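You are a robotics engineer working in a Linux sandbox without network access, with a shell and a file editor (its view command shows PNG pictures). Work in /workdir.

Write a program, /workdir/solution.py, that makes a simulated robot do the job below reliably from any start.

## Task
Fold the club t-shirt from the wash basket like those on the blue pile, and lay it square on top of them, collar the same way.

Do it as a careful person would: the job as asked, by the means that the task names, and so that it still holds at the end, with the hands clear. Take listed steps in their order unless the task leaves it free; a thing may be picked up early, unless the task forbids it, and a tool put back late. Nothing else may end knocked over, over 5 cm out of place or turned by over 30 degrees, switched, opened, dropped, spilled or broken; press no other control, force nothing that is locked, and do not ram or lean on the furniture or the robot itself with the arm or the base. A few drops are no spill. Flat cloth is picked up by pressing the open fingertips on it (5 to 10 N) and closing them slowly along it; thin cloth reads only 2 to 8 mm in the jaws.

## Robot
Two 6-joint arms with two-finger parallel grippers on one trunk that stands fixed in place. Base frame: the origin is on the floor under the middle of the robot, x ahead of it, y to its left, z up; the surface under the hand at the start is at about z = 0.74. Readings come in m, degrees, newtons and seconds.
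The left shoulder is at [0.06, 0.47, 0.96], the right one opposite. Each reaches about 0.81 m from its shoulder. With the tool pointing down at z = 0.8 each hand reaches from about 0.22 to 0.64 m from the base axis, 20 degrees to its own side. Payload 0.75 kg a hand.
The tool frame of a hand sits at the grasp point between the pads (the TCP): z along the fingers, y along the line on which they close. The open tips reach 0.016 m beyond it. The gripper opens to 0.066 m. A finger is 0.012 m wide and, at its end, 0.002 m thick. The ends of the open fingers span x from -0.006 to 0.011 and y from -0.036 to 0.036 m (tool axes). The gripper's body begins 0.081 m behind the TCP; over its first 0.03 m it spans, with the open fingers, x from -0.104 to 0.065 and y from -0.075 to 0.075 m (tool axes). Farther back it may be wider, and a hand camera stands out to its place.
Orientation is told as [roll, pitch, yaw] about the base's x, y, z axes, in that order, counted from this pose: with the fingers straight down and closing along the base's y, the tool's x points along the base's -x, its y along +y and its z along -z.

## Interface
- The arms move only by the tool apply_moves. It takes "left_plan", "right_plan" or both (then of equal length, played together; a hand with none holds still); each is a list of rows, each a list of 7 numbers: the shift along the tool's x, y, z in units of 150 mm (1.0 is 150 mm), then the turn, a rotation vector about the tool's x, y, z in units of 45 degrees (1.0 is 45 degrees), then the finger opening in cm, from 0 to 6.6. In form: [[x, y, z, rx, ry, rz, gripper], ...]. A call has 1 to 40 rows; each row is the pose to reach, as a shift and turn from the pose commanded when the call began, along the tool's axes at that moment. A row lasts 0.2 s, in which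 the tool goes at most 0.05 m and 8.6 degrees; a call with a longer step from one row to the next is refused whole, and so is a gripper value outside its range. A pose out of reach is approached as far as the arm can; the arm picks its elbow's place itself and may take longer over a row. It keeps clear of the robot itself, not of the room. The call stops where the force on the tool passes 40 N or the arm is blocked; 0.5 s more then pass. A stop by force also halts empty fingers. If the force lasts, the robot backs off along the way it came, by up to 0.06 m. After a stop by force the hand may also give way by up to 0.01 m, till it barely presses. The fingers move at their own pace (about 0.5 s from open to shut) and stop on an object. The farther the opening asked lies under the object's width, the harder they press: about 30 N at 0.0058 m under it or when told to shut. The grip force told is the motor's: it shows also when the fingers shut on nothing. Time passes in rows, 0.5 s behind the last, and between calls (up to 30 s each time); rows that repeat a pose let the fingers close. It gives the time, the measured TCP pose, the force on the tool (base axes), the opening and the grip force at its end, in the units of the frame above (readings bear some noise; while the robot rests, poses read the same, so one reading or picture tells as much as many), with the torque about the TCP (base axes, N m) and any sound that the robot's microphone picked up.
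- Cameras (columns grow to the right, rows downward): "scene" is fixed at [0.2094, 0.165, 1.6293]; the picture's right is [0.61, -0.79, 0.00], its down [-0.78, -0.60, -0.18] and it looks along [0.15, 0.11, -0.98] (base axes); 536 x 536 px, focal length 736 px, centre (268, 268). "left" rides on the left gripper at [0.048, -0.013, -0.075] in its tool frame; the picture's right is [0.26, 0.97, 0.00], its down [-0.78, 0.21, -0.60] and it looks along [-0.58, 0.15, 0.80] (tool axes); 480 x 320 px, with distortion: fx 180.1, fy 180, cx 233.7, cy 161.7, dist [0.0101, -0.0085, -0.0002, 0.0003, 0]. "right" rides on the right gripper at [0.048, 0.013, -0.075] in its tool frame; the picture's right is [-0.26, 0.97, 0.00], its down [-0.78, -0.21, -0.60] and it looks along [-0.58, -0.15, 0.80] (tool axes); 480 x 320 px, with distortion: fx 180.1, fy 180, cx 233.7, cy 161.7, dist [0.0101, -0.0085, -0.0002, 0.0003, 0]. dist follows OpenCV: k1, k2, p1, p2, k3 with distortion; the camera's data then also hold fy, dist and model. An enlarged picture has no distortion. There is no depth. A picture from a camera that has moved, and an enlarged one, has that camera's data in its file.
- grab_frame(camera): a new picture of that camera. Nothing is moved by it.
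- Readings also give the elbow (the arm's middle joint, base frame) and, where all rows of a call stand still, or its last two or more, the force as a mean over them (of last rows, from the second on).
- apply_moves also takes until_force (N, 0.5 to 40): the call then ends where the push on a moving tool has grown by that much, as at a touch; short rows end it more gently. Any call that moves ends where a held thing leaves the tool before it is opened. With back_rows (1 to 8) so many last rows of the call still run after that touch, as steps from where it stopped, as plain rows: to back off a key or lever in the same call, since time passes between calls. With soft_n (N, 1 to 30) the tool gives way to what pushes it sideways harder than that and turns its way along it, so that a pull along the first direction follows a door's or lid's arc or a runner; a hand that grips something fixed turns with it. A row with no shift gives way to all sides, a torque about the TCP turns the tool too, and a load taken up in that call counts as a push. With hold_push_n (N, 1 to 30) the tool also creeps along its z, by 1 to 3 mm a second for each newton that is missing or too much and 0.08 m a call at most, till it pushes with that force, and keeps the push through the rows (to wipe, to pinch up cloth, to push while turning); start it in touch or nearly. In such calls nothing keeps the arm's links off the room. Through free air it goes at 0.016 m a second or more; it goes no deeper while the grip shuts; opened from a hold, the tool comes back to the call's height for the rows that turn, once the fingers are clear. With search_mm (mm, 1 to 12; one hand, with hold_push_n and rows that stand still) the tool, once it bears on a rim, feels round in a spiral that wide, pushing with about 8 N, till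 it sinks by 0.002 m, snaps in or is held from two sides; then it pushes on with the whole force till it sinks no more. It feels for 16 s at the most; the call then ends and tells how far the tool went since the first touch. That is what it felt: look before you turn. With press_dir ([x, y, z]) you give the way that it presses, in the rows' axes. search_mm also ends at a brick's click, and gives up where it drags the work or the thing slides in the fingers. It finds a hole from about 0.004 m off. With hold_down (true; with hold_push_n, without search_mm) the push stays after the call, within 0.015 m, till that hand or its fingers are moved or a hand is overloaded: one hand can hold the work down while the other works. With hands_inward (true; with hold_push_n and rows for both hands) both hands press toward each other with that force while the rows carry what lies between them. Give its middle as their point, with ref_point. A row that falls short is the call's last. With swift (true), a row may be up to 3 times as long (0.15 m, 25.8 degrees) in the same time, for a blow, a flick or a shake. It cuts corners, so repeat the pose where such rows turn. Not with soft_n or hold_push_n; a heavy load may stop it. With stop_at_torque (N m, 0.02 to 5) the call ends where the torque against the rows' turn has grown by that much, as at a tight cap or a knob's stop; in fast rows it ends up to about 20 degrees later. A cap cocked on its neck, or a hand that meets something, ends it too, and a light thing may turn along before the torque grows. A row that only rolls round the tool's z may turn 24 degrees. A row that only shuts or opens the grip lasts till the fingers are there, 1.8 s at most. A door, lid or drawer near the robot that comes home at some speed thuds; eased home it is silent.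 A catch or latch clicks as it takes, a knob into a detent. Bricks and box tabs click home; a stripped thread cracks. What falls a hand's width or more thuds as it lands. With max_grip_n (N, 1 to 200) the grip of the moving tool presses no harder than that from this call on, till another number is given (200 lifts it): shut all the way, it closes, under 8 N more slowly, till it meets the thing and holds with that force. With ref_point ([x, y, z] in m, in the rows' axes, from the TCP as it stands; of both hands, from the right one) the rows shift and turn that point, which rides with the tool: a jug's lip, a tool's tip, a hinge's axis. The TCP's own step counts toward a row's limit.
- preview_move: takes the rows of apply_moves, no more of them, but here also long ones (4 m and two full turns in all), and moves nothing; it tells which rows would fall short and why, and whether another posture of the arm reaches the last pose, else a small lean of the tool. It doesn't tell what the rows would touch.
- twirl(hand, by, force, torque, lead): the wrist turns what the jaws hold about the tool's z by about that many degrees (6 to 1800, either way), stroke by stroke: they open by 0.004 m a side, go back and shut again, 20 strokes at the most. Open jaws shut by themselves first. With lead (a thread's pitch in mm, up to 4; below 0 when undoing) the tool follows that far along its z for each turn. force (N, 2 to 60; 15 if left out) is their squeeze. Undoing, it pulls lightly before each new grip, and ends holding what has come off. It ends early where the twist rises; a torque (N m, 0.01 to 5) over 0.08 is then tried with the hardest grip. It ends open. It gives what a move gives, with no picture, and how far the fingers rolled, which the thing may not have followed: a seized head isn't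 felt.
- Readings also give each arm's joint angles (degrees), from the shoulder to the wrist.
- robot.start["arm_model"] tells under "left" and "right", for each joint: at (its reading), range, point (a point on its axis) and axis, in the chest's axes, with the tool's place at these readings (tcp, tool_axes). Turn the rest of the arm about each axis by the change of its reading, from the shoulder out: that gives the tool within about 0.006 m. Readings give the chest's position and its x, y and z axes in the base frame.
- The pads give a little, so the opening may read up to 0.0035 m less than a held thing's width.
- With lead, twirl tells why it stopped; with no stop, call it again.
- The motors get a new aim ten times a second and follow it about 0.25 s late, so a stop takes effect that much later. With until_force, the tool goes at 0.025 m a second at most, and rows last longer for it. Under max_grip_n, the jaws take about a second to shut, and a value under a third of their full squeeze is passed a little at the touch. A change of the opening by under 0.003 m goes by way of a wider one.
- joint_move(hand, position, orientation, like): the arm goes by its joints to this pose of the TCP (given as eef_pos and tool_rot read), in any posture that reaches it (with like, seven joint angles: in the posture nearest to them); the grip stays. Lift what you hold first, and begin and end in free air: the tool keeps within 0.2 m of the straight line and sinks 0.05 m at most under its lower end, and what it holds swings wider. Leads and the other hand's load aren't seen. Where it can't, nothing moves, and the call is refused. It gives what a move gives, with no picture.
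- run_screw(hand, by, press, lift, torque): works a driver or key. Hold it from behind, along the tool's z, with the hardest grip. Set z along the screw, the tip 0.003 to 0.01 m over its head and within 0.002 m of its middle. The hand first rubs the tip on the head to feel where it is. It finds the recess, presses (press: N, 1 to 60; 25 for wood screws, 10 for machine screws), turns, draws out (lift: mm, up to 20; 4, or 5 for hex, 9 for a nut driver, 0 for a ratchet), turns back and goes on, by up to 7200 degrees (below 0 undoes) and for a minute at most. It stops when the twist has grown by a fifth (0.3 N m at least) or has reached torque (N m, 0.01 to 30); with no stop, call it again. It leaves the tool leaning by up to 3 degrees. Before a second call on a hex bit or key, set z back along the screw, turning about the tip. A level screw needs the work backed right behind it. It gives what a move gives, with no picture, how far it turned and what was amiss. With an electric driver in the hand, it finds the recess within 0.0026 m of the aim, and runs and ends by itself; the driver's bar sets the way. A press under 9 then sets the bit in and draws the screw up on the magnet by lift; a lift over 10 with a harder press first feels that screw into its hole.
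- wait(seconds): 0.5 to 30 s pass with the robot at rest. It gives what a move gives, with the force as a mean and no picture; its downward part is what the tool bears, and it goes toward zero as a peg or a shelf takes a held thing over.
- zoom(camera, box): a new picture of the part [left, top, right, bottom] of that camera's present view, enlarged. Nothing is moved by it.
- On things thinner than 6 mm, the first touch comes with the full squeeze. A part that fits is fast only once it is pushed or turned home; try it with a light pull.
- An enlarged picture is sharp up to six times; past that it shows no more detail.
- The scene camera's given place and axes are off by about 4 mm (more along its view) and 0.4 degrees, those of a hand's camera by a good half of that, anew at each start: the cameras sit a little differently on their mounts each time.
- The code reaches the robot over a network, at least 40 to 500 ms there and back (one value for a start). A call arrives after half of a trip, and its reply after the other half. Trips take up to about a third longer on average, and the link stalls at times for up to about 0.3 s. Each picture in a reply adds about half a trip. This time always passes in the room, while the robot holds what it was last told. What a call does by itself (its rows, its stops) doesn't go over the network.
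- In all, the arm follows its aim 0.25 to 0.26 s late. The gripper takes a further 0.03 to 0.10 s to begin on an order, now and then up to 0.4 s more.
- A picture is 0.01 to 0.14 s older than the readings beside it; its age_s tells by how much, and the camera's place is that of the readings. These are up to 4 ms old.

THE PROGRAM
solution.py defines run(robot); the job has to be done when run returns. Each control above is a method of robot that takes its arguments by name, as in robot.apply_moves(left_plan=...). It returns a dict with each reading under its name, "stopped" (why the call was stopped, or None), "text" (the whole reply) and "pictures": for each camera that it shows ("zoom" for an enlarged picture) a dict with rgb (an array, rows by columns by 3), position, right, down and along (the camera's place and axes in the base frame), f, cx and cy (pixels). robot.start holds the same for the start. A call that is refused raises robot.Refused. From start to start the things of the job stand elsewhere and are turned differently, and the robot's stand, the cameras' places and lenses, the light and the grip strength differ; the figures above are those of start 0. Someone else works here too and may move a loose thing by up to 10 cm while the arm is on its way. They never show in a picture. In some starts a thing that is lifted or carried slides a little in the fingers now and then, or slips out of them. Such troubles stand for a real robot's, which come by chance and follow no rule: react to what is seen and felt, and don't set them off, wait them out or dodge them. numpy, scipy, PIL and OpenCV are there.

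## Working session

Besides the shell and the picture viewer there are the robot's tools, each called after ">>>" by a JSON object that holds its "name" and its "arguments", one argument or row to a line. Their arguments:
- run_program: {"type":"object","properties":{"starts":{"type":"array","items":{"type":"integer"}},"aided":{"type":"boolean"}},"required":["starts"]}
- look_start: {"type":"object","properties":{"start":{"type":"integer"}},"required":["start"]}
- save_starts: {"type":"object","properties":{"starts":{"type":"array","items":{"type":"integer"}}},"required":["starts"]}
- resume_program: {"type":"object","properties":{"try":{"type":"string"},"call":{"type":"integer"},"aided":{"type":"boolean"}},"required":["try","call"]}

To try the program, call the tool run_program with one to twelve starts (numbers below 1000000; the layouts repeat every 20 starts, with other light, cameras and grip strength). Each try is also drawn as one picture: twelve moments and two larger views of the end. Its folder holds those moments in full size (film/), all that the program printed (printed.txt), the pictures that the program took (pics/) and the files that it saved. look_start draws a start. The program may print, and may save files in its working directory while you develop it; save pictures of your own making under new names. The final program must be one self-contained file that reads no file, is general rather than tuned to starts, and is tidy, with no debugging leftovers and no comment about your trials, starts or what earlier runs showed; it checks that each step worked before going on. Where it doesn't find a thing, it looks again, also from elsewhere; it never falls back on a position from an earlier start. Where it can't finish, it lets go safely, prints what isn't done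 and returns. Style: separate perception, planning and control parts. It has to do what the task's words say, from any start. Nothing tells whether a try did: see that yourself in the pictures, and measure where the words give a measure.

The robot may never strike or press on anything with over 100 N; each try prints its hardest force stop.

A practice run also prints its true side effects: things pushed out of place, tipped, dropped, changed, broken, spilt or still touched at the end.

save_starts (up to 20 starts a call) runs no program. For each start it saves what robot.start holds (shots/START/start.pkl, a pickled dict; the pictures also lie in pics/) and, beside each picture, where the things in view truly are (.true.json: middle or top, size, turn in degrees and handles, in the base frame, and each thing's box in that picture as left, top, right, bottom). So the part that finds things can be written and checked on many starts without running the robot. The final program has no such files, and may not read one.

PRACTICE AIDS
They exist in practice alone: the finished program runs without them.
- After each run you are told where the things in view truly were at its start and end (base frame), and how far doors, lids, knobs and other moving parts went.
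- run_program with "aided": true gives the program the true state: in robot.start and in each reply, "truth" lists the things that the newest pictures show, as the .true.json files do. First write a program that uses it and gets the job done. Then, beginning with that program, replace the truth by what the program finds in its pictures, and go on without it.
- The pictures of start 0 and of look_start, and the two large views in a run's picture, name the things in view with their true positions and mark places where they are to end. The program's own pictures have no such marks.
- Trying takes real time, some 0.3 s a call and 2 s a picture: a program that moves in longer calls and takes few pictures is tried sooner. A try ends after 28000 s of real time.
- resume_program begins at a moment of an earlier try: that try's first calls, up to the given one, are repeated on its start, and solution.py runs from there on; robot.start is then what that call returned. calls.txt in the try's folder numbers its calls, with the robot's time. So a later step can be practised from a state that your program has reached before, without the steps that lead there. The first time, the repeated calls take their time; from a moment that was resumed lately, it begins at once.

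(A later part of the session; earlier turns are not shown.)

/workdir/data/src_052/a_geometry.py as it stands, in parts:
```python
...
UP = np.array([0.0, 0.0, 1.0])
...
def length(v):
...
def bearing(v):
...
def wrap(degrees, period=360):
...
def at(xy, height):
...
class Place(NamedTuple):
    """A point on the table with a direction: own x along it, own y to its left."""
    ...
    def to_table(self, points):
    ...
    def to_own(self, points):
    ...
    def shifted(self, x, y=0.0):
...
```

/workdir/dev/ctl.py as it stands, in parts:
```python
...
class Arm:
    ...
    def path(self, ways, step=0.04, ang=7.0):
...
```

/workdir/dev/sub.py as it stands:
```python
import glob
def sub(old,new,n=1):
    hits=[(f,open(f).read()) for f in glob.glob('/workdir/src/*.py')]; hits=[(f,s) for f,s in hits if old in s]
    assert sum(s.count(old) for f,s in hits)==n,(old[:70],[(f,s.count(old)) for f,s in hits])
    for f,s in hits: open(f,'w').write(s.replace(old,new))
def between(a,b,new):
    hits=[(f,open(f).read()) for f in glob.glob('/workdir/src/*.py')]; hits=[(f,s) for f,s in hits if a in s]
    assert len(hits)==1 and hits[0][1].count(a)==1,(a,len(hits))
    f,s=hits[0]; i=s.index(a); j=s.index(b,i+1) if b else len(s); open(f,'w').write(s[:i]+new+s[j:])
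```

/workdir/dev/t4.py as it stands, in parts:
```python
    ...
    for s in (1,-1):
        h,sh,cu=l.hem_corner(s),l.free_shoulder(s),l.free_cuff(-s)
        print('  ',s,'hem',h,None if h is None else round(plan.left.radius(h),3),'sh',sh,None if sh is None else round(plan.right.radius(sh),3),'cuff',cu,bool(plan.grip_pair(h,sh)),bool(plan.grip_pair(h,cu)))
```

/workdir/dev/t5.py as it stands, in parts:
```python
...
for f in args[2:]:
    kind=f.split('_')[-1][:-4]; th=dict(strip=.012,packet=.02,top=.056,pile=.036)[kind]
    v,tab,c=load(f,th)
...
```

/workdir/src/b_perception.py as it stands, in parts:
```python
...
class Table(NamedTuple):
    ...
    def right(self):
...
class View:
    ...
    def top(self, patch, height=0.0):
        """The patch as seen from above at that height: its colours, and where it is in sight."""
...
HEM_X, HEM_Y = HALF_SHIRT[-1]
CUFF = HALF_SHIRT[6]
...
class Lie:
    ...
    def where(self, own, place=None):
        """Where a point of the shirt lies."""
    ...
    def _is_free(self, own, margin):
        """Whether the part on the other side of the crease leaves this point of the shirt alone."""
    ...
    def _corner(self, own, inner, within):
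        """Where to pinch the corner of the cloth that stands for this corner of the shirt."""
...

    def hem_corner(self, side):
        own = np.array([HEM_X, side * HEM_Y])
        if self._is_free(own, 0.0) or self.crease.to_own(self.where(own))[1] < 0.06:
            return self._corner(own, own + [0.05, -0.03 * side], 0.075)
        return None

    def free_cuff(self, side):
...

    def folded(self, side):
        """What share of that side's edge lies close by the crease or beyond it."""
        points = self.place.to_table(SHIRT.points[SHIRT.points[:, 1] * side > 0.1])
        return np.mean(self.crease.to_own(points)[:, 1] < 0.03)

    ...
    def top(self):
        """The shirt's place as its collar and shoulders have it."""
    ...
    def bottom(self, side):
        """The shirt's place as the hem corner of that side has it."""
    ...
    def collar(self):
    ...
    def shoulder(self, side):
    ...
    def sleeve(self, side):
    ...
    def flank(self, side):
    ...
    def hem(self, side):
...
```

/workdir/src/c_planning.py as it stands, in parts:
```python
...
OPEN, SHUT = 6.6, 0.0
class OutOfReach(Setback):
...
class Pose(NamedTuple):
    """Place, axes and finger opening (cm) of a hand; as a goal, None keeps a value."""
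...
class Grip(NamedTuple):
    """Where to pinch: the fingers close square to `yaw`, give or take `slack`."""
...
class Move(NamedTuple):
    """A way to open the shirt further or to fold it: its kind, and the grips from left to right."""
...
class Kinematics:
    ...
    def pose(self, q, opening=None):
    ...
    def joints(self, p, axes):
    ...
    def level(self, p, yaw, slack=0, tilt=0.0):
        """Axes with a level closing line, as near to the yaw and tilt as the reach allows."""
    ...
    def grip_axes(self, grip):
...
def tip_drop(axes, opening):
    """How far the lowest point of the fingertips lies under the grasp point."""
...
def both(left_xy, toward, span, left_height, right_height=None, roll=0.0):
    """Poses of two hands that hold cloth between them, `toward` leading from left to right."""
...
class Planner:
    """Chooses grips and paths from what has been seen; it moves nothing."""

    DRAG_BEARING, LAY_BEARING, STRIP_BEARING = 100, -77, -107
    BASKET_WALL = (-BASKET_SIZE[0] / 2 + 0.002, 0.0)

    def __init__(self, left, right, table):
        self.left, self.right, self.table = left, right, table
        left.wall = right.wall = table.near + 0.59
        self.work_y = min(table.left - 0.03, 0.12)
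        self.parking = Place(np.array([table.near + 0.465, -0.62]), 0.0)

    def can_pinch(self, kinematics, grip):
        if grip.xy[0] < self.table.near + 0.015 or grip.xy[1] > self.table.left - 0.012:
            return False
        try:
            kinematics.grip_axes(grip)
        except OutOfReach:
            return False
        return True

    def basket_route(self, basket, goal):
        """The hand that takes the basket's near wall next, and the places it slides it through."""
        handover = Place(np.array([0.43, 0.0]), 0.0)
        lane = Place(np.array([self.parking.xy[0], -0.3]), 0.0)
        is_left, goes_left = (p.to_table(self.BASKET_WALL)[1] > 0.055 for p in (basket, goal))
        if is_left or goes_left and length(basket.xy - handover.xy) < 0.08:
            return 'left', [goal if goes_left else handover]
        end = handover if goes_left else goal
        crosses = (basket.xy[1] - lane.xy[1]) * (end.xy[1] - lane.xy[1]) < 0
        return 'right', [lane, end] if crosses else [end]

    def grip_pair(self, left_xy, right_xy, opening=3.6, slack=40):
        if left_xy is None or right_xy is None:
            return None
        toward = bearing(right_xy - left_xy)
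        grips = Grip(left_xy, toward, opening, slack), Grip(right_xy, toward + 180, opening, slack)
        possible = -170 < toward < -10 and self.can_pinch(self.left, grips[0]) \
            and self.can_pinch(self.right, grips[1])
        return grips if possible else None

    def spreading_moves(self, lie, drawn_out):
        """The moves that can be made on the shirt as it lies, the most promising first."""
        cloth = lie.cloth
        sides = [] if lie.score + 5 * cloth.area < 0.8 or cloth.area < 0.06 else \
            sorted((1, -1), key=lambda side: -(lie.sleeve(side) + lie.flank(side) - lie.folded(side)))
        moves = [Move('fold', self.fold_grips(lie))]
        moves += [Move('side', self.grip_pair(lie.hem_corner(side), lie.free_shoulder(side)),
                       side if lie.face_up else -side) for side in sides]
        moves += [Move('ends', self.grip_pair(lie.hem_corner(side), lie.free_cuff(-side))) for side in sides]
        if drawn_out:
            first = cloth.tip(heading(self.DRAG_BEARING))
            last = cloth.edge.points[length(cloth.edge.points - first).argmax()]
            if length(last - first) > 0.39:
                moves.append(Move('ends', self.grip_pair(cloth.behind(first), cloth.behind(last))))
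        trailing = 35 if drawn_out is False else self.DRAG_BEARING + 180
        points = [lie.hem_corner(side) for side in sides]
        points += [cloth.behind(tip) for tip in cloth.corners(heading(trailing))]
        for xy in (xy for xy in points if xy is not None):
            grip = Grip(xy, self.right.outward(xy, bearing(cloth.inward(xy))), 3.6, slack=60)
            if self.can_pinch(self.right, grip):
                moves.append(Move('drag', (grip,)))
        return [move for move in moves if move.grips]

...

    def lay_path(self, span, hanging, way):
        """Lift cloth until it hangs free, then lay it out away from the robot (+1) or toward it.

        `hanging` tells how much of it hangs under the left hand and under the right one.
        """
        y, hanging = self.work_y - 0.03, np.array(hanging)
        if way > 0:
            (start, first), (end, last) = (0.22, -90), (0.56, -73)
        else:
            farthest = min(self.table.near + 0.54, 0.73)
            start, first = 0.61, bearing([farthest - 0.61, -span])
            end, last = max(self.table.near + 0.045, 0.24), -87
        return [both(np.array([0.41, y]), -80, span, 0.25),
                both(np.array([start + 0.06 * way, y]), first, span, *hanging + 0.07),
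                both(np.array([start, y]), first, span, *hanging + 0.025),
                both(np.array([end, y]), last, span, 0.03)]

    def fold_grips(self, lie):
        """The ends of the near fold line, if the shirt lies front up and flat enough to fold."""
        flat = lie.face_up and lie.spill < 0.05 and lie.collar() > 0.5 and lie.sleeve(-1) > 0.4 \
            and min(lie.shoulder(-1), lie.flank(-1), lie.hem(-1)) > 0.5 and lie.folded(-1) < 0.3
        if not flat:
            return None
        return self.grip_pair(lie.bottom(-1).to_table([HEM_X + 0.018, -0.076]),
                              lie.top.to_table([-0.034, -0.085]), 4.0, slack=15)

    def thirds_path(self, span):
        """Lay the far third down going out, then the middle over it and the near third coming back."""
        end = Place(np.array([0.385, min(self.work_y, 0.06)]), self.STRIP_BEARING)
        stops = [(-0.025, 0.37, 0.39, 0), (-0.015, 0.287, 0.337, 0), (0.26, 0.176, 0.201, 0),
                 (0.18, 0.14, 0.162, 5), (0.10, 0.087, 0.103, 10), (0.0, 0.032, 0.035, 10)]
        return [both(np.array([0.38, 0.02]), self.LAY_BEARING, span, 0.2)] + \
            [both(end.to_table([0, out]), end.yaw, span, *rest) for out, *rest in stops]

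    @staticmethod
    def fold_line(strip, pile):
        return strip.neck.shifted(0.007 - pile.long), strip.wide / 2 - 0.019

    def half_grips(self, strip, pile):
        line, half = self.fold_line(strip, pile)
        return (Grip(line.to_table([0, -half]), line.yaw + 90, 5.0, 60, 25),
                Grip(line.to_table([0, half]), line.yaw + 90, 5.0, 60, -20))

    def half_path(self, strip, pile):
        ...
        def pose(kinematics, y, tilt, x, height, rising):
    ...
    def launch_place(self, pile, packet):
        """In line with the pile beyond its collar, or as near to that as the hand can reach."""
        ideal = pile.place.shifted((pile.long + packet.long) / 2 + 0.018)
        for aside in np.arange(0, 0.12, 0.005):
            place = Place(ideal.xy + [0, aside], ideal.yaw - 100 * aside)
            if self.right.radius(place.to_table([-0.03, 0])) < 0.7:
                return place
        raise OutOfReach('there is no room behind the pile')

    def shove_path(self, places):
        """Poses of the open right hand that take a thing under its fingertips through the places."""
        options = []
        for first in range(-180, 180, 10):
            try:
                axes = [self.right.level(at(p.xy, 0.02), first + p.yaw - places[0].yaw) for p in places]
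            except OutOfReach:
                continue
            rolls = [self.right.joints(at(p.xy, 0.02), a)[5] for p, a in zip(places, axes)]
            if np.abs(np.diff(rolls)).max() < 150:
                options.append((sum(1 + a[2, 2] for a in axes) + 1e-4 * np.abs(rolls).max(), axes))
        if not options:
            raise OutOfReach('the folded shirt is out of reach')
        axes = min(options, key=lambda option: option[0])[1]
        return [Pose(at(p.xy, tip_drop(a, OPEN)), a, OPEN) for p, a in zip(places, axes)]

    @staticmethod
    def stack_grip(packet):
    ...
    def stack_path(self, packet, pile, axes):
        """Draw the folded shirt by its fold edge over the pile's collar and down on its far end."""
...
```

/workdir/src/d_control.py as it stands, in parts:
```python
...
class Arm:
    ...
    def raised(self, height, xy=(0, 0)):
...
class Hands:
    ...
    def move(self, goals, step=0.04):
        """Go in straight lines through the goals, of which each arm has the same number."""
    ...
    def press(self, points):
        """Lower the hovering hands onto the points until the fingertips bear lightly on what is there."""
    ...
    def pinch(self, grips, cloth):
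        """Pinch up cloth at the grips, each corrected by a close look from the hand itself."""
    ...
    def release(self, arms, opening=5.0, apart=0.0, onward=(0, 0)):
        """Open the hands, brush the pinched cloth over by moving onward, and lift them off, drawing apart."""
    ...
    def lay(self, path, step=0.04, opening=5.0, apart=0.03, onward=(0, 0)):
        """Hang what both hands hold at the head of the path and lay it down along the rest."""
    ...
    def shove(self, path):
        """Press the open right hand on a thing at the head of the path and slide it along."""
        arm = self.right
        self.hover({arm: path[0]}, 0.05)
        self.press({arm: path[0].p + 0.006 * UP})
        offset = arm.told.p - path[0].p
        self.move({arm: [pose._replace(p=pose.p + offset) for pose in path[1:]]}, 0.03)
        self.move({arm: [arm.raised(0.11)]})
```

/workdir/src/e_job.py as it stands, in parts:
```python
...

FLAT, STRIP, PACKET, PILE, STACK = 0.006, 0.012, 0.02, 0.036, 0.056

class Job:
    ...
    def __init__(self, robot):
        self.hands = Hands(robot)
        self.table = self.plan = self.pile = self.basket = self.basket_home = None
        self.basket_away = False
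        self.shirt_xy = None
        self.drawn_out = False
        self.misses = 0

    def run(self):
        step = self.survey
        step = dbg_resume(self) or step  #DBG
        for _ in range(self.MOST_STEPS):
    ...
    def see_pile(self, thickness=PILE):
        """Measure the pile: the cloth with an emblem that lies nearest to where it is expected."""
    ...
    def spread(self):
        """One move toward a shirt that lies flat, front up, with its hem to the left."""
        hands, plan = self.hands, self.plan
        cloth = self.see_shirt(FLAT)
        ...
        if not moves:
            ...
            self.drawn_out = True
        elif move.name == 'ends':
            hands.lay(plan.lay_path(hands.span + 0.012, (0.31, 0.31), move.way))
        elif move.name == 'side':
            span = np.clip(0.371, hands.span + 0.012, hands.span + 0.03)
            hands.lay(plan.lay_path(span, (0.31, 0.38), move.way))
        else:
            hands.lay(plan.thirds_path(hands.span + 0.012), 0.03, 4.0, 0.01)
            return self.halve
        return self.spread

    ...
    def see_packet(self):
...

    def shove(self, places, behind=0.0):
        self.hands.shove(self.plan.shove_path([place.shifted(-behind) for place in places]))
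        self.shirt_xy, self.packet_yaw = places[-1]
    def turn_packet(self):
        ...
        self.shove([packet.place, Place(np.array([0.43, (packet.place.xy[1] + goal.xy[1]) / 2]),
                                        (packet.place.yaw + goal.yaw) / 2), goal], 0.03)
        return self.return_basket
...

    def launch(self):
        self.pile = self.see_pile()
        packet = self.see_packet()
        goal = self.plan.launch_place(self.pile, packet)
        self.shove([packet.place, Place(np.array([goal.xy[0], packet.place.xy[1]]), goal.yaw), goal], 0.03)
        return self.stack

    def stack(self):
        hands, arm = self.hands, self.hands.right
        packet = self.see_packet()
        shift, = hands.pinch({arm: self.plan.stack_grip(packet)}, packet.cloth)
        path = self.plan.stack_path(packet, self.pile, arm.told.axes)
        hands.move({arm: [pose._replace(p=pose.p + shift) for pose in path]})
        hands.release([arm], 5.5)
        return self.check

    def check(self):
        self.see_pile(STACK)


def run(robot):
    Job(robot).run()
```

View /tmp/m.png

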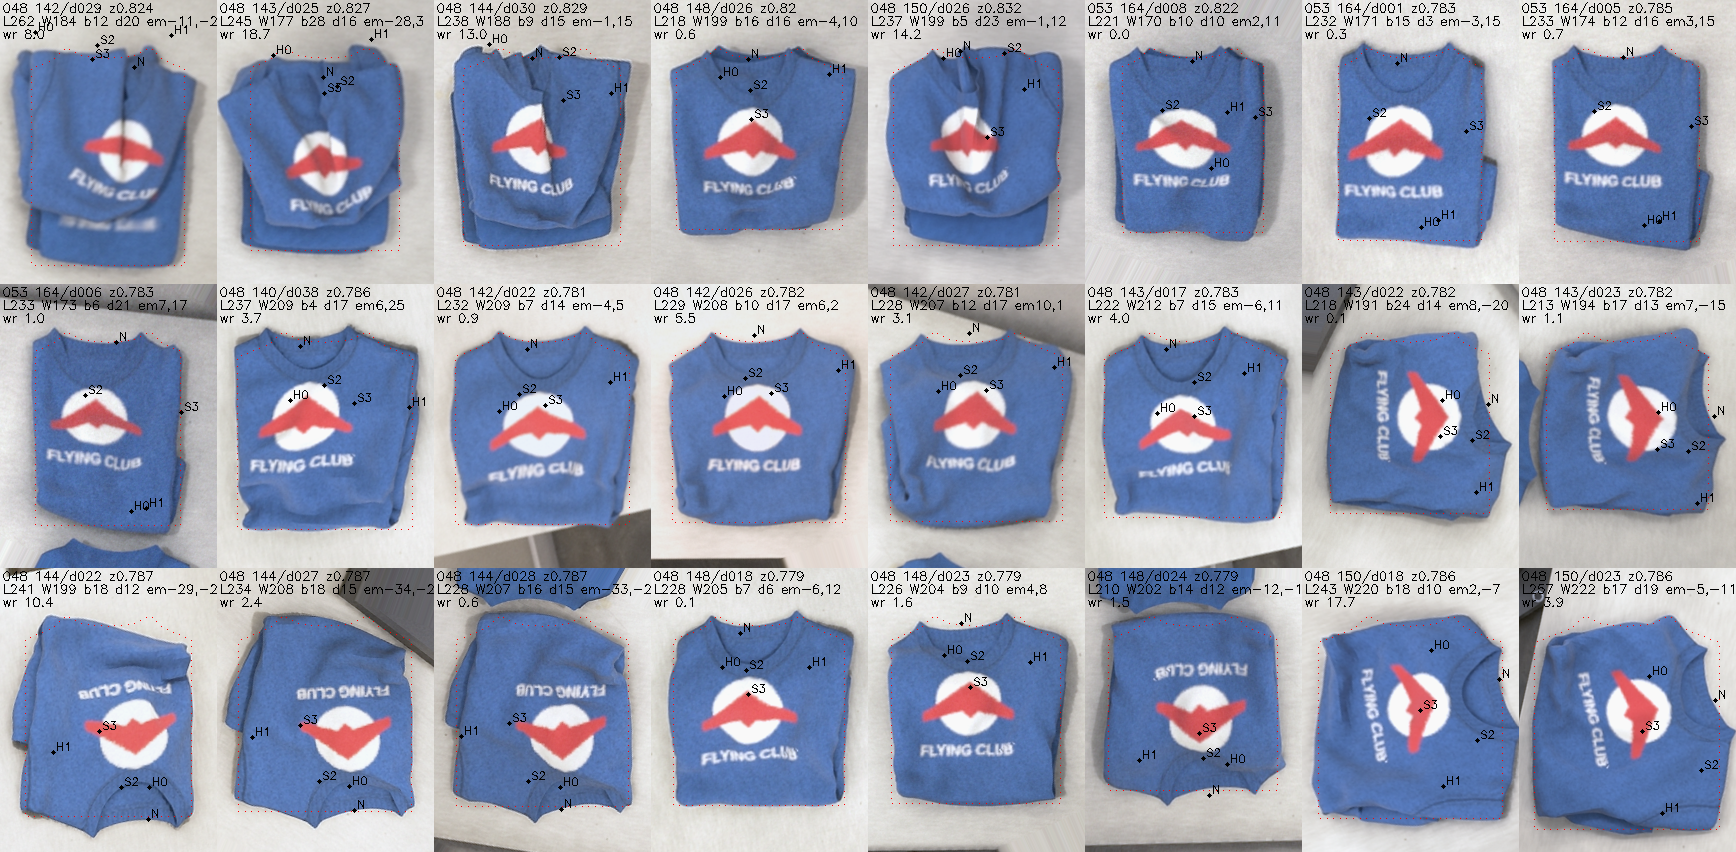

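```bash
cd /workdir && cat > dev/e3.py <<'EOF'
from sub import *
# --- perception
between("    def hem_corner(self, side):","    def folded(self, side):",'''    def _on_crease(self, own):
        return self.crease.to_own(self.where(own))[1] < 0.06

    def hem_corner(self, side):
        own = np.array([HEM_X, side * HEM_Y])
        if self._is_free(own, 0.0) or self._on_crease(own):
            return self._corner(own, own + [0.05, -0.03 * side], 0.075)
        return None

    def cuff_across(self, side):
        """The cuff diagonally across from that hem corner, unless the crease runs between the two."""
        own = CUFF * [1, -side]
        if self._on_crease(own):
            usable = not self._on_crease([HEM_X, side * HEM_Y])
        else:
            usable = self._is_free(own, 0.0)
        return self._corner(own, own + [0, 0.04 * side], 0.045) if usable else None

    def free_shoulder(self, side):
        for own in np.array([(-0.042, 0.115), (-0.032, 0.088), (-0.058, 0.15), (-0.075, 0.18)]) * [1, side]:
            xy, points = self.where(own, self.top), self.cloth.edge.points
            rim = points[length(points - self.where(own + [0.03, 0])).argmin()]
            if self._is_free(own, 0.008) and length(rim - xy) < 0.06:
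                inward = self.cloth.inward(rim)
                return xy + (0.021 - (xy - rim) @ inward) * inward
        return None

''')
# --- planning
between("    def can_pinch(self","    def basket_route(",'''    def pinchable(self, kinematics, grip):
        """The grip, drawn in a little if it is too near the table's edge; None if it can't be made."""
        xy = np.array([max(grip.xy[0], self.table.near + 0.018), min(grip.xy[1], self.table.left - 0.018)])
        try:
            kinematics.grip_axes(grip._replace(xy=xy))
        except OutOfReach:
            return None
        return grip._replace(xy=xy) if length(xy - grip.xy) < 0.035 else None

''')
between("        grips = Grip(left_xy, toward, opening, slack)","    def spreading_moves(",'''        grips = (self.pinchable(self.left, Grip(left_xy, toward, opening, slack)),
                 self.pinchable(self.right, Grip(right_xy, toward + 180, opening, slack)))
        return grips if -170 < toward < -10 and all(grips) else None

''')
sub("lie.free_cuff(-side)","lie.cuff_across(side)")
sub("""            if self.can_pinch(self.right, grip):
                moves.append(Move('drag', (grip,)))
        return [move for move in moves if move.grips]""","""            moves.append(Move('drag', (self.pinchable(self.right, grip),)))
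        return [move for move in moves if move.grips and all(move.grips)]""")
between("    def lay_path(self","    def fold_grips(",'''    def lay_path(self, move, span):
        """Lift the cloth until it hangs free, then lay it out away from the robot or toward it."""
        y, sideways = self.work_y - 0.03, 0.0
        if move.name == 'side':
            span, hanging, last = np.clip(0.371, span + 0.012, span + 0.03), np.array([0.31, 0.38]), -93
        else:
            span, hanging, last = span + 0.012, np.array([0.31, 0.31]), -75
            y, sideways = min(y, 0.06), 0.05
        if move.way > 0:
            (start, first), (end, last) = (0.22, -90), (0.56, -73)
        else:
            farthest = min(self.table.near + 0.54, 0.73)
            start, first = 0.61, bearing([farthest - 0.61, -span])
            end = max(self.table.near + 0.035, 0.24)
        return [both(np.array([0.41, y]), -80, span, 0.25),
                both(np.array([start + 0.06 * move.way, y + sideways]), first, span, *hanging + 0.07),
                both(np.array([start, y + sideways]), first, span, *hanging + 0.025),
                both(np.array([end, y]), last, span, 0.03)]

''')
between("        flat = lie.face_up and","    def thirds_path(",'''        flat = lie.face_up and lie.spill < 0.05 and lie.folded(-1) < 0.3 and lie.sleeve(-1) > 0.4 \\
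            and min(lie.collar(), lie.shoulder(-1), lie.flank(-1), lie.hem(-1)) > 0.5
        if not flat:
            return None
        return self.grip_pair(lie.bottom(-1).to_table([HEM_X + 0.018, -0.085]),
                              lie.top.to_table([-0.035, -0.089]), 4.0, slack=15)

''')
sub("""        stops = [(-0.025, 0.37, 0.39, 0), (-0.015, 0.287, 0.337, 0), (0.26, 0.176, 0.201, 0),
                 (0.18, 0.14, 0.162, 5), (0.10, 0.087, 0.103, 10), (0.0, 0.032, 0.035, 10)]""",
"""        stops = [(-0.025, 0.38, 0.395, 0), (-0.015, 0.297, 0.342, 0), (0.27, 0.193, 0.211, 0),
                 (0.19, 0.154, 0.171, 5), (0.10, 0.091, 0.105, 10), (0.0, 0.032, 0.035, 10)]""")
between("    def shove_path(self","    @staticmethod\n    def stack_grip",'''    def shove_path(self, places):
        """Poses of the open right hand that take the folded shirt through the places, by its thick end."""
        places, options = [place.shifted(-self.THICK_END) for place in places], []
        for askew in (*range(-40, 41, 10), *range(140, 221, 10)):
            try:
                axes = [self.right.level(at(p.xy, 0.02), p.yaw + askew) for p in places]
            except OutOfReach:
                continue
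            rolls = [self.right.joints(at(p.xy, 0.02), a)[5] for p, a in zip(places, axes)]
            if np.abs(np.diff(rolls)).max() < 150:
                options.append((sum(1 + a[2, 2] for a in axes) + 0.003 * abs(wrap(askew, 180)), axes))
        if not options:
            raise OutOfReach('the folded shirt is out of reach')
        axes = min(options, key=lambda option: option[0])[1]
        return [Pose(at(p.xy, tip_drop(a, OPEN)), a, OPEN) for p, a in zip(places, axes)]

''')
sub("place.to_table([-0.03, 0])) < 0.7:","place.to_table([-self.THICK_END, 0])) < 0.695:")
sub("    DRAG_BEARING, LAY_BEARING, STRIP_BEARING = 100, -77, -107\n","    DRAG_BEARING, LAY_BEARING, STRIP_BEARING = 100, -77, -107\n    THICK_END = 0.055\n")
# --- control
between("        self.press({arm: path[0].p + 0.006 * UP})",None,'''        self.press({arm: path[0].p + 0.013 * UP})
        offset, lag = arm.told.p - path[0].p, arm.lag
        self.move({arm: [pose._replace(p=pose.p + offset) for pose in path[1:]]}, 0.03)
        short = (lag - arm.lag)[:2]
        self.move({arm: [arm.raised(0.0, short), arm.raised(0.11, short)]})
''')
# --- job
sub("""        elif move.name == 'ends':
            hands.lay(plan.lay_path(hands.span + 0.012, (0.31, 0.31), move.way))
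        elif move.name == 'side':
            span = np.clip(0.371, hands.span + 0.012, hands.span + 0.03)
            hands.lay(plan.lay_path(span, (0.31, 0.38), move.way))
        else:
            hands.lay(plan.thirds_path(hands.span + 0.012), 0.03, 4.0, 0.01)
            return self.halve
""","""        elif move.name == 'fold':
            hands.lay(plan.thirds_path(hands.span + 0.012), 0.03, 4.0, 0.01)
            return self.halve
        else:
            hands.lay(plan.lay_path(move, hands.span))
""")
sub("""    def shove(self, places, behind=0.0):
        self.hands.shove(self.plan.shove_path([place.shifted(-behind) for place in places]))""","""    def shove(self, places):
        self.hands.shove(self.plan.shove_path(places))""")
sub("goal], 0.03)","goal])",2)
sub("0.036, 0.056","0.036, 0.064")
EOF
cd dev && PYTHONPATH=. python3 e3.py && cd .. && sed -i 's/l.free_cuff(-s)/l.cuff_across(s)/' dev/t4.py && sed -i 's/top=.056/top=.064/' dev/t5.py && python3 -W ignore dev/t4.py runs/049_start162/d0{11,16,21,31}_lie.pkl runs/049_start168/d0{09,19}_lie.pkl && python3 dev/build.py clock=420 && cat dev/mock2.py && python3 -W ignore dev/mock2.py 12 0 3 1 | tail -30
```

```text
runs/049_start162/d011_lie.pkl [0.24  0.091] sc 0.87=0.81-0.07 sp 0.00 yaw -77 up 1 A 0.112|co 0.9 sh 0.8/1.0 sl 0.0/0.2|fl 0.0/0.9 he 0.8/0.9 fold 0.99 0.0
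   1 hem [0.473 0.086] 0.564 sh [ 0.544 -0.273] 0.522 cuff None True False
   -1 hem None None sh None None cuff None False False
runs/049_start162/d016_lie.pkl [0.24  0.091] sc 0.79=0.81-0.03 sp 0.00 yaw -180 up 0 A 0.110|co 0.0 sh 0.0/0.0 sl 0.4/0.7|fl 0.9/0.8 he 1.0/0.9 fold 0.29 0.35
   1 hem [ 0.613 -0.301] 0.949 sh None None cuff [0.314 0.025] False False
   -1 hem [ 0.603 -0.024] 0.734 sh None None cuff [ 0.337 -0.368] False False
runs/049_start162/d021_lie.pkl [0.24  0.091] sc 0.65=0.72-0.10 sp 0.00 yaw -115 up 0 A 0.087|co 0.3 sh 0.0/0.3 sl 0.2/0.2|fl 0.0/0.9 he 0.9/0.9 fold 0.96 0.0
   1 hem [ 0.532 -0.097] 0.738 sh [ 0.367 -0.39 ] 0.317 cuff None False False
   -1 hem [0.303 0.025] 0.507 sh None None cuff None False False
runs/049_start162/d031_lie.pkl [0.24  0.091] sc 0.89=0.89-0.00 sp 0.00 yaw -177 up 0 A 0.109|co 0.0 sh 0.0/0.0 sl 0.6/0.7|fl 1.0/0.9 he 0.9/0.8 fold 0.35 0.35
   1 hem [ 0.608 -0.327] 0.967 sh None None cuff [0.301 0.026] False False
   -1 hem [ 0.584 -0.058] 0.744 sh None None cuff [ 0.329 -0.431] False False
runs/049_start168/d009_lie.pkl [0.19 0.35] sc 0.83=0.86-0.04 sp 0.01 yaw -32 up 1 A 0.087|co 0.9 sh 0.9/1.0 sl 0.5/1.0|fl 0.0/0.3 he 0.1/0.2 fold 0.82 0.26
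   1 hem [0.24  0.098] 0.413 sh [ 0.467 -0.154] 0.516 cuff None True False
   -1 hem None None sh [ 0.351 -0.32 ] 0.327 cuff [0.476 0.002] False False
runs/049_start168/d019_lie.pkl [0.19 0.35] sc 0.78=0.82-0.07 sp 0.00 yaw -60 up 0 A 0.080|co 0.1 sh 0.3/0.1 sl 0.8/0.0|fl 1.0/0.2 he 0.9/0.7 fold 1.0 0.13
   1 hem [0.251 0.104] 0.413 sh [ 0.416 -0.243] 0.422 cuff [ 0.419 -0.299] True True
   -1 hem [0.475 0.001] 0.626 sh [ 0.347 -0.306] 0.33 cuff None True False
1627 lines
"""Offline dry run of solution.py with a scripted cloth and a flat renderer: mock2.py layout..."""
import sys, os, pickle, json, runpy, glob, traceback
sys.path.insert(0, '/workdir/dev')
from kin import *
S = runpy.run_path('/workdir/solution.py'); Place = S['Place']; A = np.array
TABS={0:(.23,.39),1:(.18,.34),2:(.23,.09),3:(.18,.14),4:(.18,.19),5:(.18,.24),6:(.23,.14),7:(.23,.09),8:(.18,.34),9:(.18,.24),10:(.23,.29),11:(.18,.14),12:(.23,.09),13:(.23,.14),14:(.18,.19),15:(.23,.09),16:(.18,.34),17:(.18,.34),18:(.23,.09),19:(.23,.29)}
class Mock:
    class Refused(Exception): pass
    def __init__(s, n):
        s.start = pickle.load(open(f'/workdir/shots/{n}/start.pkl', 'rb')); s.near, s.end = TABS[n]
        b = [t for t in json.load(open(f'/workdir/shots/{n}/pics/000_scene.true.json'))['things'] if 'wash' in t['name']][0]
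        s.basket = Place(A(b['centre'][:2]), b['yaw'] + 90); s.home = s.basket
        s.c = {h: [A(s.start[h + '_eef_pos']) + [0, 0, .006], TOOL_DOWN.copy(), 6.6] for h in ('left', 'right')}; s.t = 0; s.k = 0; s.onb = {}
        dy = min(s.end - .03, .12) - .06; sh = S['SHIRT_CORNERS']; fo = S['folded_outline']
        s.pile = Place(A([s.near + .203 + .1, s.end - .98]), 1)
        s.states = [None, (A([(0.4,-.05),(.28,-.1),(.33,-.25),(.39,-.33),(.55,-.27)]), Place(A([0,dy]),0), 0), (A([(.35,.02),(.33,-.2),(.4,-.46),(.52,-.43),(.46,-.2)]), Place(A([0,dy]),0), 0),
            (A([p for p in sh if p[0] > -.2 or p[1] > 0]), Place(A([.583, -.307+dy]), -21), 1), (sh, Place(A([.56, -.396+dy]), -69), 1),
            (fo(.435, .18).points, Place(A([.348, -.359]), -107), 1), (fo(.235, .19).points, Place(A([.424, -.13]), -107), 1), (fo(.235, .19).points, s.pile, 1)]
    def reply(s):
        r = dict(s.start); r['clock'] = s.t; r['text'] = ''
        for h, (p, R, g) in s.c.items():
            r[h + '_eef_pos'] = p; r[h + '_tool_rot'] = to_rpy(R); r[h + '_finger_gap'] = max(g / 100, 0.003); r[h + '_ft_force'] = [0, 0, max(0, 2200 * (.759 - p[2]))]
        return r
    def apply_moves(s, left_plan=None, right_plan=None, swift=False, **kw):
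        adv = False
        for h, pl in (('left', left_plan), ('right', right_plan)):
            if pl is None: continue
            assert len(pl) <= 40
            p0, R0, g = s.c[h]; a = A([[0] * 7] + pl); k = 3 if swift else 1
            assert np.linalg.norm(np.diff(a[:, :3], axis=0), axis=1).max() * .15 <= .05 * k, 'step'
            rs = Rot.from_rotvec(a[:, 3:6] * 45, degrees=True)
            assert np.degrees((rs[:-1].inv() * rs[1:]).magnitude()).max() <= 8.6 * k, 'turn'
            for i in range(1, len(a)):
                p, R, g = s.c[h]; q, Q, o = p0 + R0 @ a[i, :3] * .15, R0 @ rs[i].as_matrix(), a[i, 6]; assert 0 <= o <= 6.6
                assert margin(ik(h, q, Q)) > 0, ('reach', h, q)
                d = np.degrees(np.arctan2(Q[1, 1], Q[0, 1]) - np.arctan2(R[1, 1], R[0, 1]))
                carry = lambda P: Place(Place(q[:2], d).to_table(P.xy - p[:2]), S['wrap'](P.yaw + d))
                if g > 0 and o == 0: s.onb[h] = p[2] > .77 and np.linalg.norm(s.basket.to_table([-.115, 0]) - q[:2]) < .03
                if g == 0 and s.onb.get(h): s.basket = carry(s.basket)
                if g == 0 and o > 0 and not s.onb.get(h): adv = True
                if g == o == 6.6 and p[2] < .78:
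                    own = s.states[6][1].to_own(p[:2])
                    if s.k == 6 and -.23 < own[0] < 0 and abs(own[1]) < .09: s.states[6] = (s.states[6][0], carry(s.states[6][1]), 1)
                    own = s.pile.to_own(q[:2])
                    if -.23 < own[0] < 0 and abs(own[1]) < .107:
                        s.pile = Place(s.pile.xy + [q[0] - p[0], -np.sign(own[1]) * (.107 - abs(own[1]))], s.pile.yaw); s.states[7] = (s.states[7][0], s.pile, 1)
                s.c[h] = [q, Q, o]
            n = len(pl)
        s.k = min(s.k + adv, 7); s.t += .2 * n + .7
        return s.reply()
    def render(s, c, W, H):
        u, v = np.meshgrid(np.arange(W) + .5, np.arange(H) + .5)
        d = (u - c['cx'])[..., None] / c['f'] * c['right'] + (v - c['cy'])[..., None] / c['f'] * c['down'] + c['along']
        im = np.zeros((H, W, 3), np.uint8); im[:] = 50
        def paint(poly, h, col, w=0):
            xy = c['position'][:2] + d[..., :2] * ((.74 + h - c['position'][2]) / np.minimum(d[..., 2:], -1e-3))
            m = np.zeros((2200, 1200), np.uint8); P = np.int32((A(poly) + [0, 1.4]) * 1000)
            cv2.polylines(m, [P], True, 255, w) if w else cv2.fillPoly(m, [P], 255)
            im[cv2.remap(m, np.float32(((xy + [0, 1.4]) * 1000).clip(-9e3, 9e3)), None, 0) > 0] = col
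        paint([(s.near, s.end), (s.near + .6, s.end), (s.near + .6, s.end - 1.2), (s.near, s.end - 1.2)], 0, (205, 195, 165))
        paint(s.basket.to_table(S['basket_rim']()), .06, (160, 150, 130)); paint(s.basket.to_table(S['basket_rim']()), .06, (235, 225, 200), 9)
        circ = A([S['heading'](a) for a in range(0, 360, 20)])
        def shirt(poly, P, logo, h):
            paint(P.to_table(poly), 0.003, (60, 90, 125)); paint(P.to_table(poly), h, (60, 90, 125))
            if logo: paint(P.to_table(S['EMBLEM'] + .036 * circ), h, (220, 210, 180)); paint(P.to_table(S['EMBLEM'] + [.014, .05] * circ), h, (200, 50, 45))
        shirt(S['folded_outline'](.229, .189).points, s.pile, 1, .04)
        shirt(*(s.states[s.k] or (.08 * circ, s.basket, 0)), (.06, .02, .02, .005, .005, .012, .02, .06)[s.k])
        return dict(c, rgb=cv2.GaussianBlur(im, (0, 0), .8))
    def cam(s, camera):
        if camera == 'scene': return {k: v for k, v in s.start['pictures']['scene'].items()}, 536, 536
        p, R, g = s.c[camera]; y = 1 if camera == 'right' else -1
        return dict(position=p + R @ [.048, .013 * y, -.075], right=R @ [-.256 * y, .967, 0], down=R @ [-.776, -.206 * y, -.596], along=R @ [-.576, -.153 * y, .803], f=180, cx=233.7, cy=161.7), 480, 320
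    def grab_frame(s, camera): return dict(s.reply(), pictures={camera: s.render(*s.cam(camera))})
    def zoom(s, camera, box):
        c, W, H = s.cam(camera); assert 0 <= box[0] < box[2] <= W and 0 <= box[1] < box[3] <= H; k = W / (box[2] - box[0])
        return dict(s.reply(), pictures={'zoom': s.render(dict(c, f=c['f'] * k, cx=(c['cx'] - box[0]) * k, cy=(c['cy'] - box[1]) * k), W, H)})
    def wait(s, **k): return s.reply()
for n in sys.argv[1:]:
    d = f'/tmp/mock{n}'; os.makedirs(d, exist_ok=True); os.chdir(d); [os.remove(f) for f in glob.glob('*')]
    m = Mock(int(n))
    try: runpy.run_path('/workdir/solution.py')['run'](m); print(n, 'state', m.k, 'time', round(m.t), 'basket', (m.basket.xy - m.home.xy).round(3))
    except Exception: print(n, traceback.format_exc()[-900:])
12 state 7 time 213 basket [0.005 0.   ]
0 state 7 time 236 basket [0.001 0.001]
3 state 7 time 214 basket [0.003 0.001]
1 state 7 time 234 basket [0.001 0.   ]
```

```bash
cd /workdir && cat > dev/e4.py <<'EOF'
from sub import *
between("    def launch(self):","def run(robot)",'''    def launch(self):
        """Slide the folded shirt up to the pile, in line with it."""
        self.pile = self.see_pile()
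        packet = self.see_packet()
        goal = self.plan.launch_place(self.pile, packet)
        ahead, aside = goal.to_own(packet.place.xy)
        if max(abs(ahead) / 0.02, abs(aside) / 0.012, abs(packet.place.yaw - goal.yaw) / 4) < 1 + 0.5 * self.shoves:
            self.shoves = -1
            return self.stack
        self.shoves += 1
        corner = [Place(np.array([goal.xy[0], packet.place.xy[1]]), goal.yaw)] if abs(aside) > 0.1 else []
        self.shove([packet.place, *corner, goal])
        return self.launch

    def stack(self):
        hands, arm = self.hands, self.hands.right
        packet = self.see_packet()
        shift, = hands.pinch({arm: self.plan.stack_grip(packet)}, packet.cloth)
        path = self.plan.stack_path(packet, self.pile, arm.told.axes)
        hands.move({arm: [pose._replace(p=pose.p + shift) for pose in path]})
        hands.release([arm], 5.5)
        return self.check

    def check(self):
        self.see_pile(STACK)


''')
sub("        self.misses = 0\n\n    def run","        self.misses = 0\n        self.shoves = -1\n        self.packet_yaw = None\n\n    def run")
EOF
cd dev && PYTHONPATH=. python3 e4.py && cd .. && python3 dev/build.py clock=400 && python3 -W ignore dev/mock2.py 12 0 | tail
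```

```text
1636 lines
12 state 7 time 228 basket [0.005 0.   ]
0 state 7 time 236 basket [0.001 0.001]
```

>>> {"name": "run_program", "arguments": {
  "starts": [180,181,182,183,185,186],
  "aided": true
}}

```text
start 180: the program ran to its end; ended at 424 s after 240 calls; force stops 0; side effects: none; picture: runs/054_start180/film.png
truly, at the start (base frame, m): blue club t-shirt middle [0.428, 0.219, 0.776], its own corners (two of the hem, then the upper outer ends) [[0.397, 0.19, 0.746], [0.416, 0.246, 0.745], [0.411, 0.309, 0.745], [0.458, 0.166, 0.745]], the middle of its top edge [0.451, 0.279, 0.769], 19% lying open; wash basket middle [0.419, 0.222, 0.77], turned -99.0 degrees
truly, at the end (base frame, m): blue club t-shirt middle [0.388, -0.129, 0.744], its own corners (two of the hem, then the upper outer ends) [[0.541, 0.078, 0.753], [0.248, 0.091, 0.746], [0.343, -0.246, 0.745], [0.608, -0.24, 0.753]], the middle of its top edge [0.368, -0.321, 0.742], 87% lying open; folded blue t-shirt middle [0.431, -0.585, 0.75], turned -91.0 degrees; folded blue t-shirt middle [0.433, -0.588, 0.771], turned -89.0 degrees
spread: stopped in row 5 (right hand): the arm was blocked; the commanded pose is now the measured o

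start 181: the program ran to its end; ended at 281 s after 156 calls; force stops 0; side effects: none; picture: runs/054_start181/film.png
truly, at the start (base frame, m): blue club t-shirt middle [0.445, 0.147, 0.776], its own corners (two of the hem, then the upper outer ends) [[0.407, 0.128, 0.746], [0.441, 0.176, 0.745], [0.453, 0.238, 0.745], [0.46, 0.088, 0.745]], the middle of its top edge [0.483, 0.198, 0.769], 20% lying open; wash basket middle [0.437, 0.152, 0.77], turned -115.0 degrees
truly, at the end (base frame, m): blue club t-shirt middle [0.343, -0.631, 0.798], its own corners (two of the hem, then the upper outer ends) [[0.423, -0.565, 0.788], [0.29, -0.622, 0.784], [0.407, -0.595, 0.793], [0.376, -0.673, 0.783]], the middle of its top edge [0.47, -0.634, 0.783], 28% lying open

start 182: the program ran to its end; ended at 321 s after 174 calls; force stops 0; side effects: none; picture: runs/054_start182/film.png
truly, at the start (base frame, m): blue club t-shirt middle [0.466, -0.097, 0.776], its own corners (two of the hem, then the upper outer ends) [[0.449, -0.137, 0.746], [0.445, -0.078, 0.745], [0.414, -0.022, 0.745], [0.515, -0.134, 0.745]], the middle of its top edge [0.463, -0.033, 0.769], 20% lying open; wash basket middle [0.456, -0.099, 0.77], turned -75.0 degrees
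truly, at the end (base frame, m): blue club t-shirt middle [0.433, -0.881, 0.799], its own corners (two of the hem, then the upper outer ends) [[0.516, -0.803, 0.795], [0.531, -0.934, 0.786], [0.47, -0.845, 0.789], [0.486, -0.797, 0.791]], the middle of its top edge [0.526, -0.889, 0.786], 27% lying open
launch: the folded shirt is out of reach
launch: the folded shirt is out of reach
launch: the folded shirt is out of reach

start 183: the program ran to its end; ended at 423 s after 189 calls; force stops 0; side effects: none; picture: runs/054_start183/film.png
truly, at the start (base frame, m): blue club t-shirt middle [0.437, -0.105, 0.776], its own corners (two of the hem, then the upper outer ends) [[0.398, -0.122, 0.746], [0.435, -0.076, 0.745], [0.45, -0.014, 0.745], [0.449, -0.165, 0.745]], the middle of its top edge [0.478, -0.055, 0.769], 20% lying open; wash basket middle [0.429, -0.099, 0.77], turned -118.0 degrees
truly, at the end (base frame, m): blue club t-shirt middle [0.324, -0.159, 0.754], its own corners (two of the hem, then the upper outer ends) [[0.32, 0.085, 0.742], [0.293, -0.075, 0.743], [0.433, -0.338, 0.741], [0.228, -0.186, 0.741]], the middle of its top edge [0.372, -0.264, 0.742], 40% lying open

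start 185: the program ran to its end; ended at 316 s after 189 calls; force stops 0; side effects: none; picture: runs/054_start185/film.png
truly, at the start (base frame, m): blue club t-shirt middle [0.411, 0.015, 0.776], its own corners (two of the hem, then the upper outer ends) [[0.379, -0.013, 0.746], [0.4, 0.042, 0.745], [0.397, 0.105, 0.745], [0.439, -0.04, 0.745]], the middle of its top edge [0.436, 0.074, 0.769], 20% lying open; wash basket middle [0.402, 0.018, 0.77], turned -101.0 degrees
truly, at the end (base frame, m): blue club t-shirt middle [0.377, -0.717, 0.796], its own corners (two of the hem, then the upper outer ends) [[0.449, -0.649, 0.789], [0.477, -0.761, 0.788], [0.42, -0.694, 0.799], [0.424, -0.729, 0.787]], the middle of its top edge [0.474, -0.719, 0.798], 25% lying open

start 186: the program ran to its end; ended at 325 s after 186 calls; force stops 0; side effects: none; picture: runs/054_start186/film.png
truly, at the start (base frame, m): blue club t-shirt middle [0.43, -0.076, 0.776], its own corners (two of the hem, then the upper outer ends) [[0.417, -0.117, 0.746], [0.407, -0.058, 0.745], [0.371, -0.006, 0.745], [0.483, -0.107, 0.745]], the middle of its top edge [0.421, -0.012, 0.769], 20% lying open; wash basket middle [0.421, -0.078, 0.77], turned -69.0 degrees
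truly, at the end (base frame, m): blue club t-shirt middle [0.4, -0.834, 0.798], its own corners (two of the hem, then the upper outer ends) [[0.476, -0.778, 0.783], [0.344, -0.854, 0.79], [0.469, -0.807, 0.804], [0.437, -0.875, 0.783]], the middle of its top edge [0.527, -0.84, 0.783], 27% lying open
```

```bash
cd /workdir && python3 dev/sum.py 054 && python3 -W ignore dev/t5.py /tmp/m.png 8 $(for s in 181 182 185 186; do ls runs/054_start$s/d*_packet.pkl | sed -n '1p;2p;$p'; ls runs/054_start$s/d*_top.pkl; done) && python3 -W ignore dev/t5.py /tmp/m2.png 8 runs/054*/d*_strip.pkl && python3 dev/mont.py /tmp/m3.png 4 460 $(for s in 181 182 185 186; do ls runs/054_start$s/pics/*zoom.png | tail -1; done)
```

```text
== 180 DRAG -0.27 A.044(r3.2) | ENDS 0.20 A.049(r4.2 l8.0) | SIDE-1 0.55 A.065(r2.2 l3.8) | DRAG 0.95 A.106(r6.7) | !!stopped in row 5 (right hand): the arm was blocked; | DRAG 0.29 A.052(r3.2) | ENDS -0.21 A.057(r5.8 l3.8) | DRAG 0.39 A.055(r5.4) | ENDS 0.24 A.052(r3.2 l3.5) | SIDE+1 0.92 A.084(r3.2 l4.2) | DRAG 0.49 A.076(r2.6) | ENDS 0.17 A.047(r3.5 l3.8) | DRAG 0.61 A.061(r3.5) | ENDS 0.21 A.043(r3.2 l3.5) | SIDE+1 1.02 A.090(r1.9 l3.2) | SIDE-1 0.81 A.116(r2.9 l5.1)
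== 181 DRAG -0.30 A.045(r3.0) | ENDS 0.33 A.057(r3.0 l3.7) | SIDE+1 1.06 A.101(r3.0 l3.2) | FOLD 1.05 A.123(r3.7 l4.4) | halve@162 | L .435 W .181 b .005 d .010 em [-.003 .002](l4.1 r6.2) | turn_packet@187 | L .230 W .191 b .009 d .007 em [-.006 -. ] | launch@237 | L .230 W .194 b .015 d .008 em [ .001 -.003] | launch@255 | L .226 W .197 b .017 d .011 em [ .007 -.002] | stack@260 | L .227 W .197 b .017 d .010 em [ .006 -.003](r9.9) | check@278 | L .226 W .184 b .006 d .006 em [-.005 -.001] | END 280.1
== 182 DRAG -0.27 A.043(r3.0) | ENDS 0.32 A.056(r3.5 l6.1) | SIDE+1 1.05 A.099(r2.9 l3.7) | FOLD 0.95 A.118(r4.3 l4.6) | halve@169 | L .436 W .201 b .011 d .008 em [-.007 -.015](l5.0 r3.8) | turn_packet@193 | L .215 W .242 b .016 d .018 em [-.003 -.036] | launch@235 | L .222 W .230 b .036 d .017 em [-.001 -.03 ] | launch@259 | L .215 W .229 b .039 d .016 em [ .006 -.027] | launch@275 | L .217 W .229 b .040 d .015 em [ .004 -.027] | !!the folded shirt is out of reach | launch@278 | L .216 W .230 b .039 d .016 em [ .005 -.028] | !!the folded shirt is out of reach | launch@283 | L .217 W .229 b .040 d .015 em [ .004 -.027] | !!the folded shirt is out of reach | launch@288 | L .216 W .230 b .039 d .016 em [ .005 -.028] | stack@294 | L .217 W .230 b .040 d .015 em [ .004 -.027](r5.8) | check@317 | L .213 W .209 b .014 d .053 em [-.003 -.024] | END 319.3
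== 183 DRAG -0.30 A.039(r5.7) | ENDS 0.21 A.049(r3.6 l7.2) | SIDE-1 0.83 A.084(r3.3 l3.0) | SIDE-1 0.51 A.095(r3.3 l7.8) | SIDE-1 0.58 A.103(r4.5 l5.4) | SIDE-1 0.86 A.110(r3.3 l7.2) | SIDE-1 0.90 A.115(r3.3 l7.8) | SIDE-1 0.86 A.117(r4.2 l3.0) | SIDE-1 0.75 A.113(r3.0 l2.1) | SIDE-1 0.75 A.117(r3.3 l6.3) | SIDE-1 0.59 A.112(r3.6 l5.1) | DRAG 0.48 A.111(r2.4)
== 185 DRAG -0.22 A.051(r2.9) | ENDS 0.28 A.061(r7.7 l4.8) | SIDE+1 0.68 A.073(r2.8 l2.9) | SIDE-1 0.78 A.132(r2.7 l2.9) | SIDE+1 0.96 A.123(r6.9 l3.5) | FOLD 1.05 A.129(r3.9 l4.1) | halve@204 | L .435 W .195 b .012 d .007 em [-.001 .007](l5.2 r4.1) | turn_packet@225 | L .231 W .210 b .003 d .005 em [-.005 .001] | launch@261 | L .227 W .210 b .005 d .008 em [ .005 -.004] | launch@279 | L .221 W .210 b .008 d .010 em [ .013 -.007] | launch@294 | L .222 W .210 b .007 d .011 em [ .012 -.007] | stack@297 | L .222 W .210 b .008 d .011 em [ .012 -.006](r4.6) | check@313 | L .222 W .192 b .009 d .017 em [-.006 -.002] | END 315.4
== 186 DRAG -0.33 A.041(r4.5) | ENDS 0.15 A.046(r7.5 l4.2) | SIDE+1 0.82 A.078(r3.4 l7.0) | SIDE-1 0.64 A.105(r4.2 l2.9) | SIDE+1 0.96 A.127(r3.4 l3.0) | FOLD 1.07 A.130(r3.4 l3.5) | halve@197 | L .439 W .181 b .007 d .011 em [-.006 .004](l4.6 r7.0) | turn_packet@220 | L .229 W .191 b .005 d .005 em [-.009 .004] | launch@269 | L .225 W .191 b .003 d .010 em [.002 .001] | launch@288 | L .217 W .190 b .003 d .017 em [.014 .007] | launch@302 | L .218 W .190 b .004 d .016 em [.011 .004] | stack@304 | L .219 W .190 b .004 d .017 em [.011 .005](r8.6) | check@322 | L .213 W .179 b .008 d .006 em [.002 .001] | END 324.2
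```

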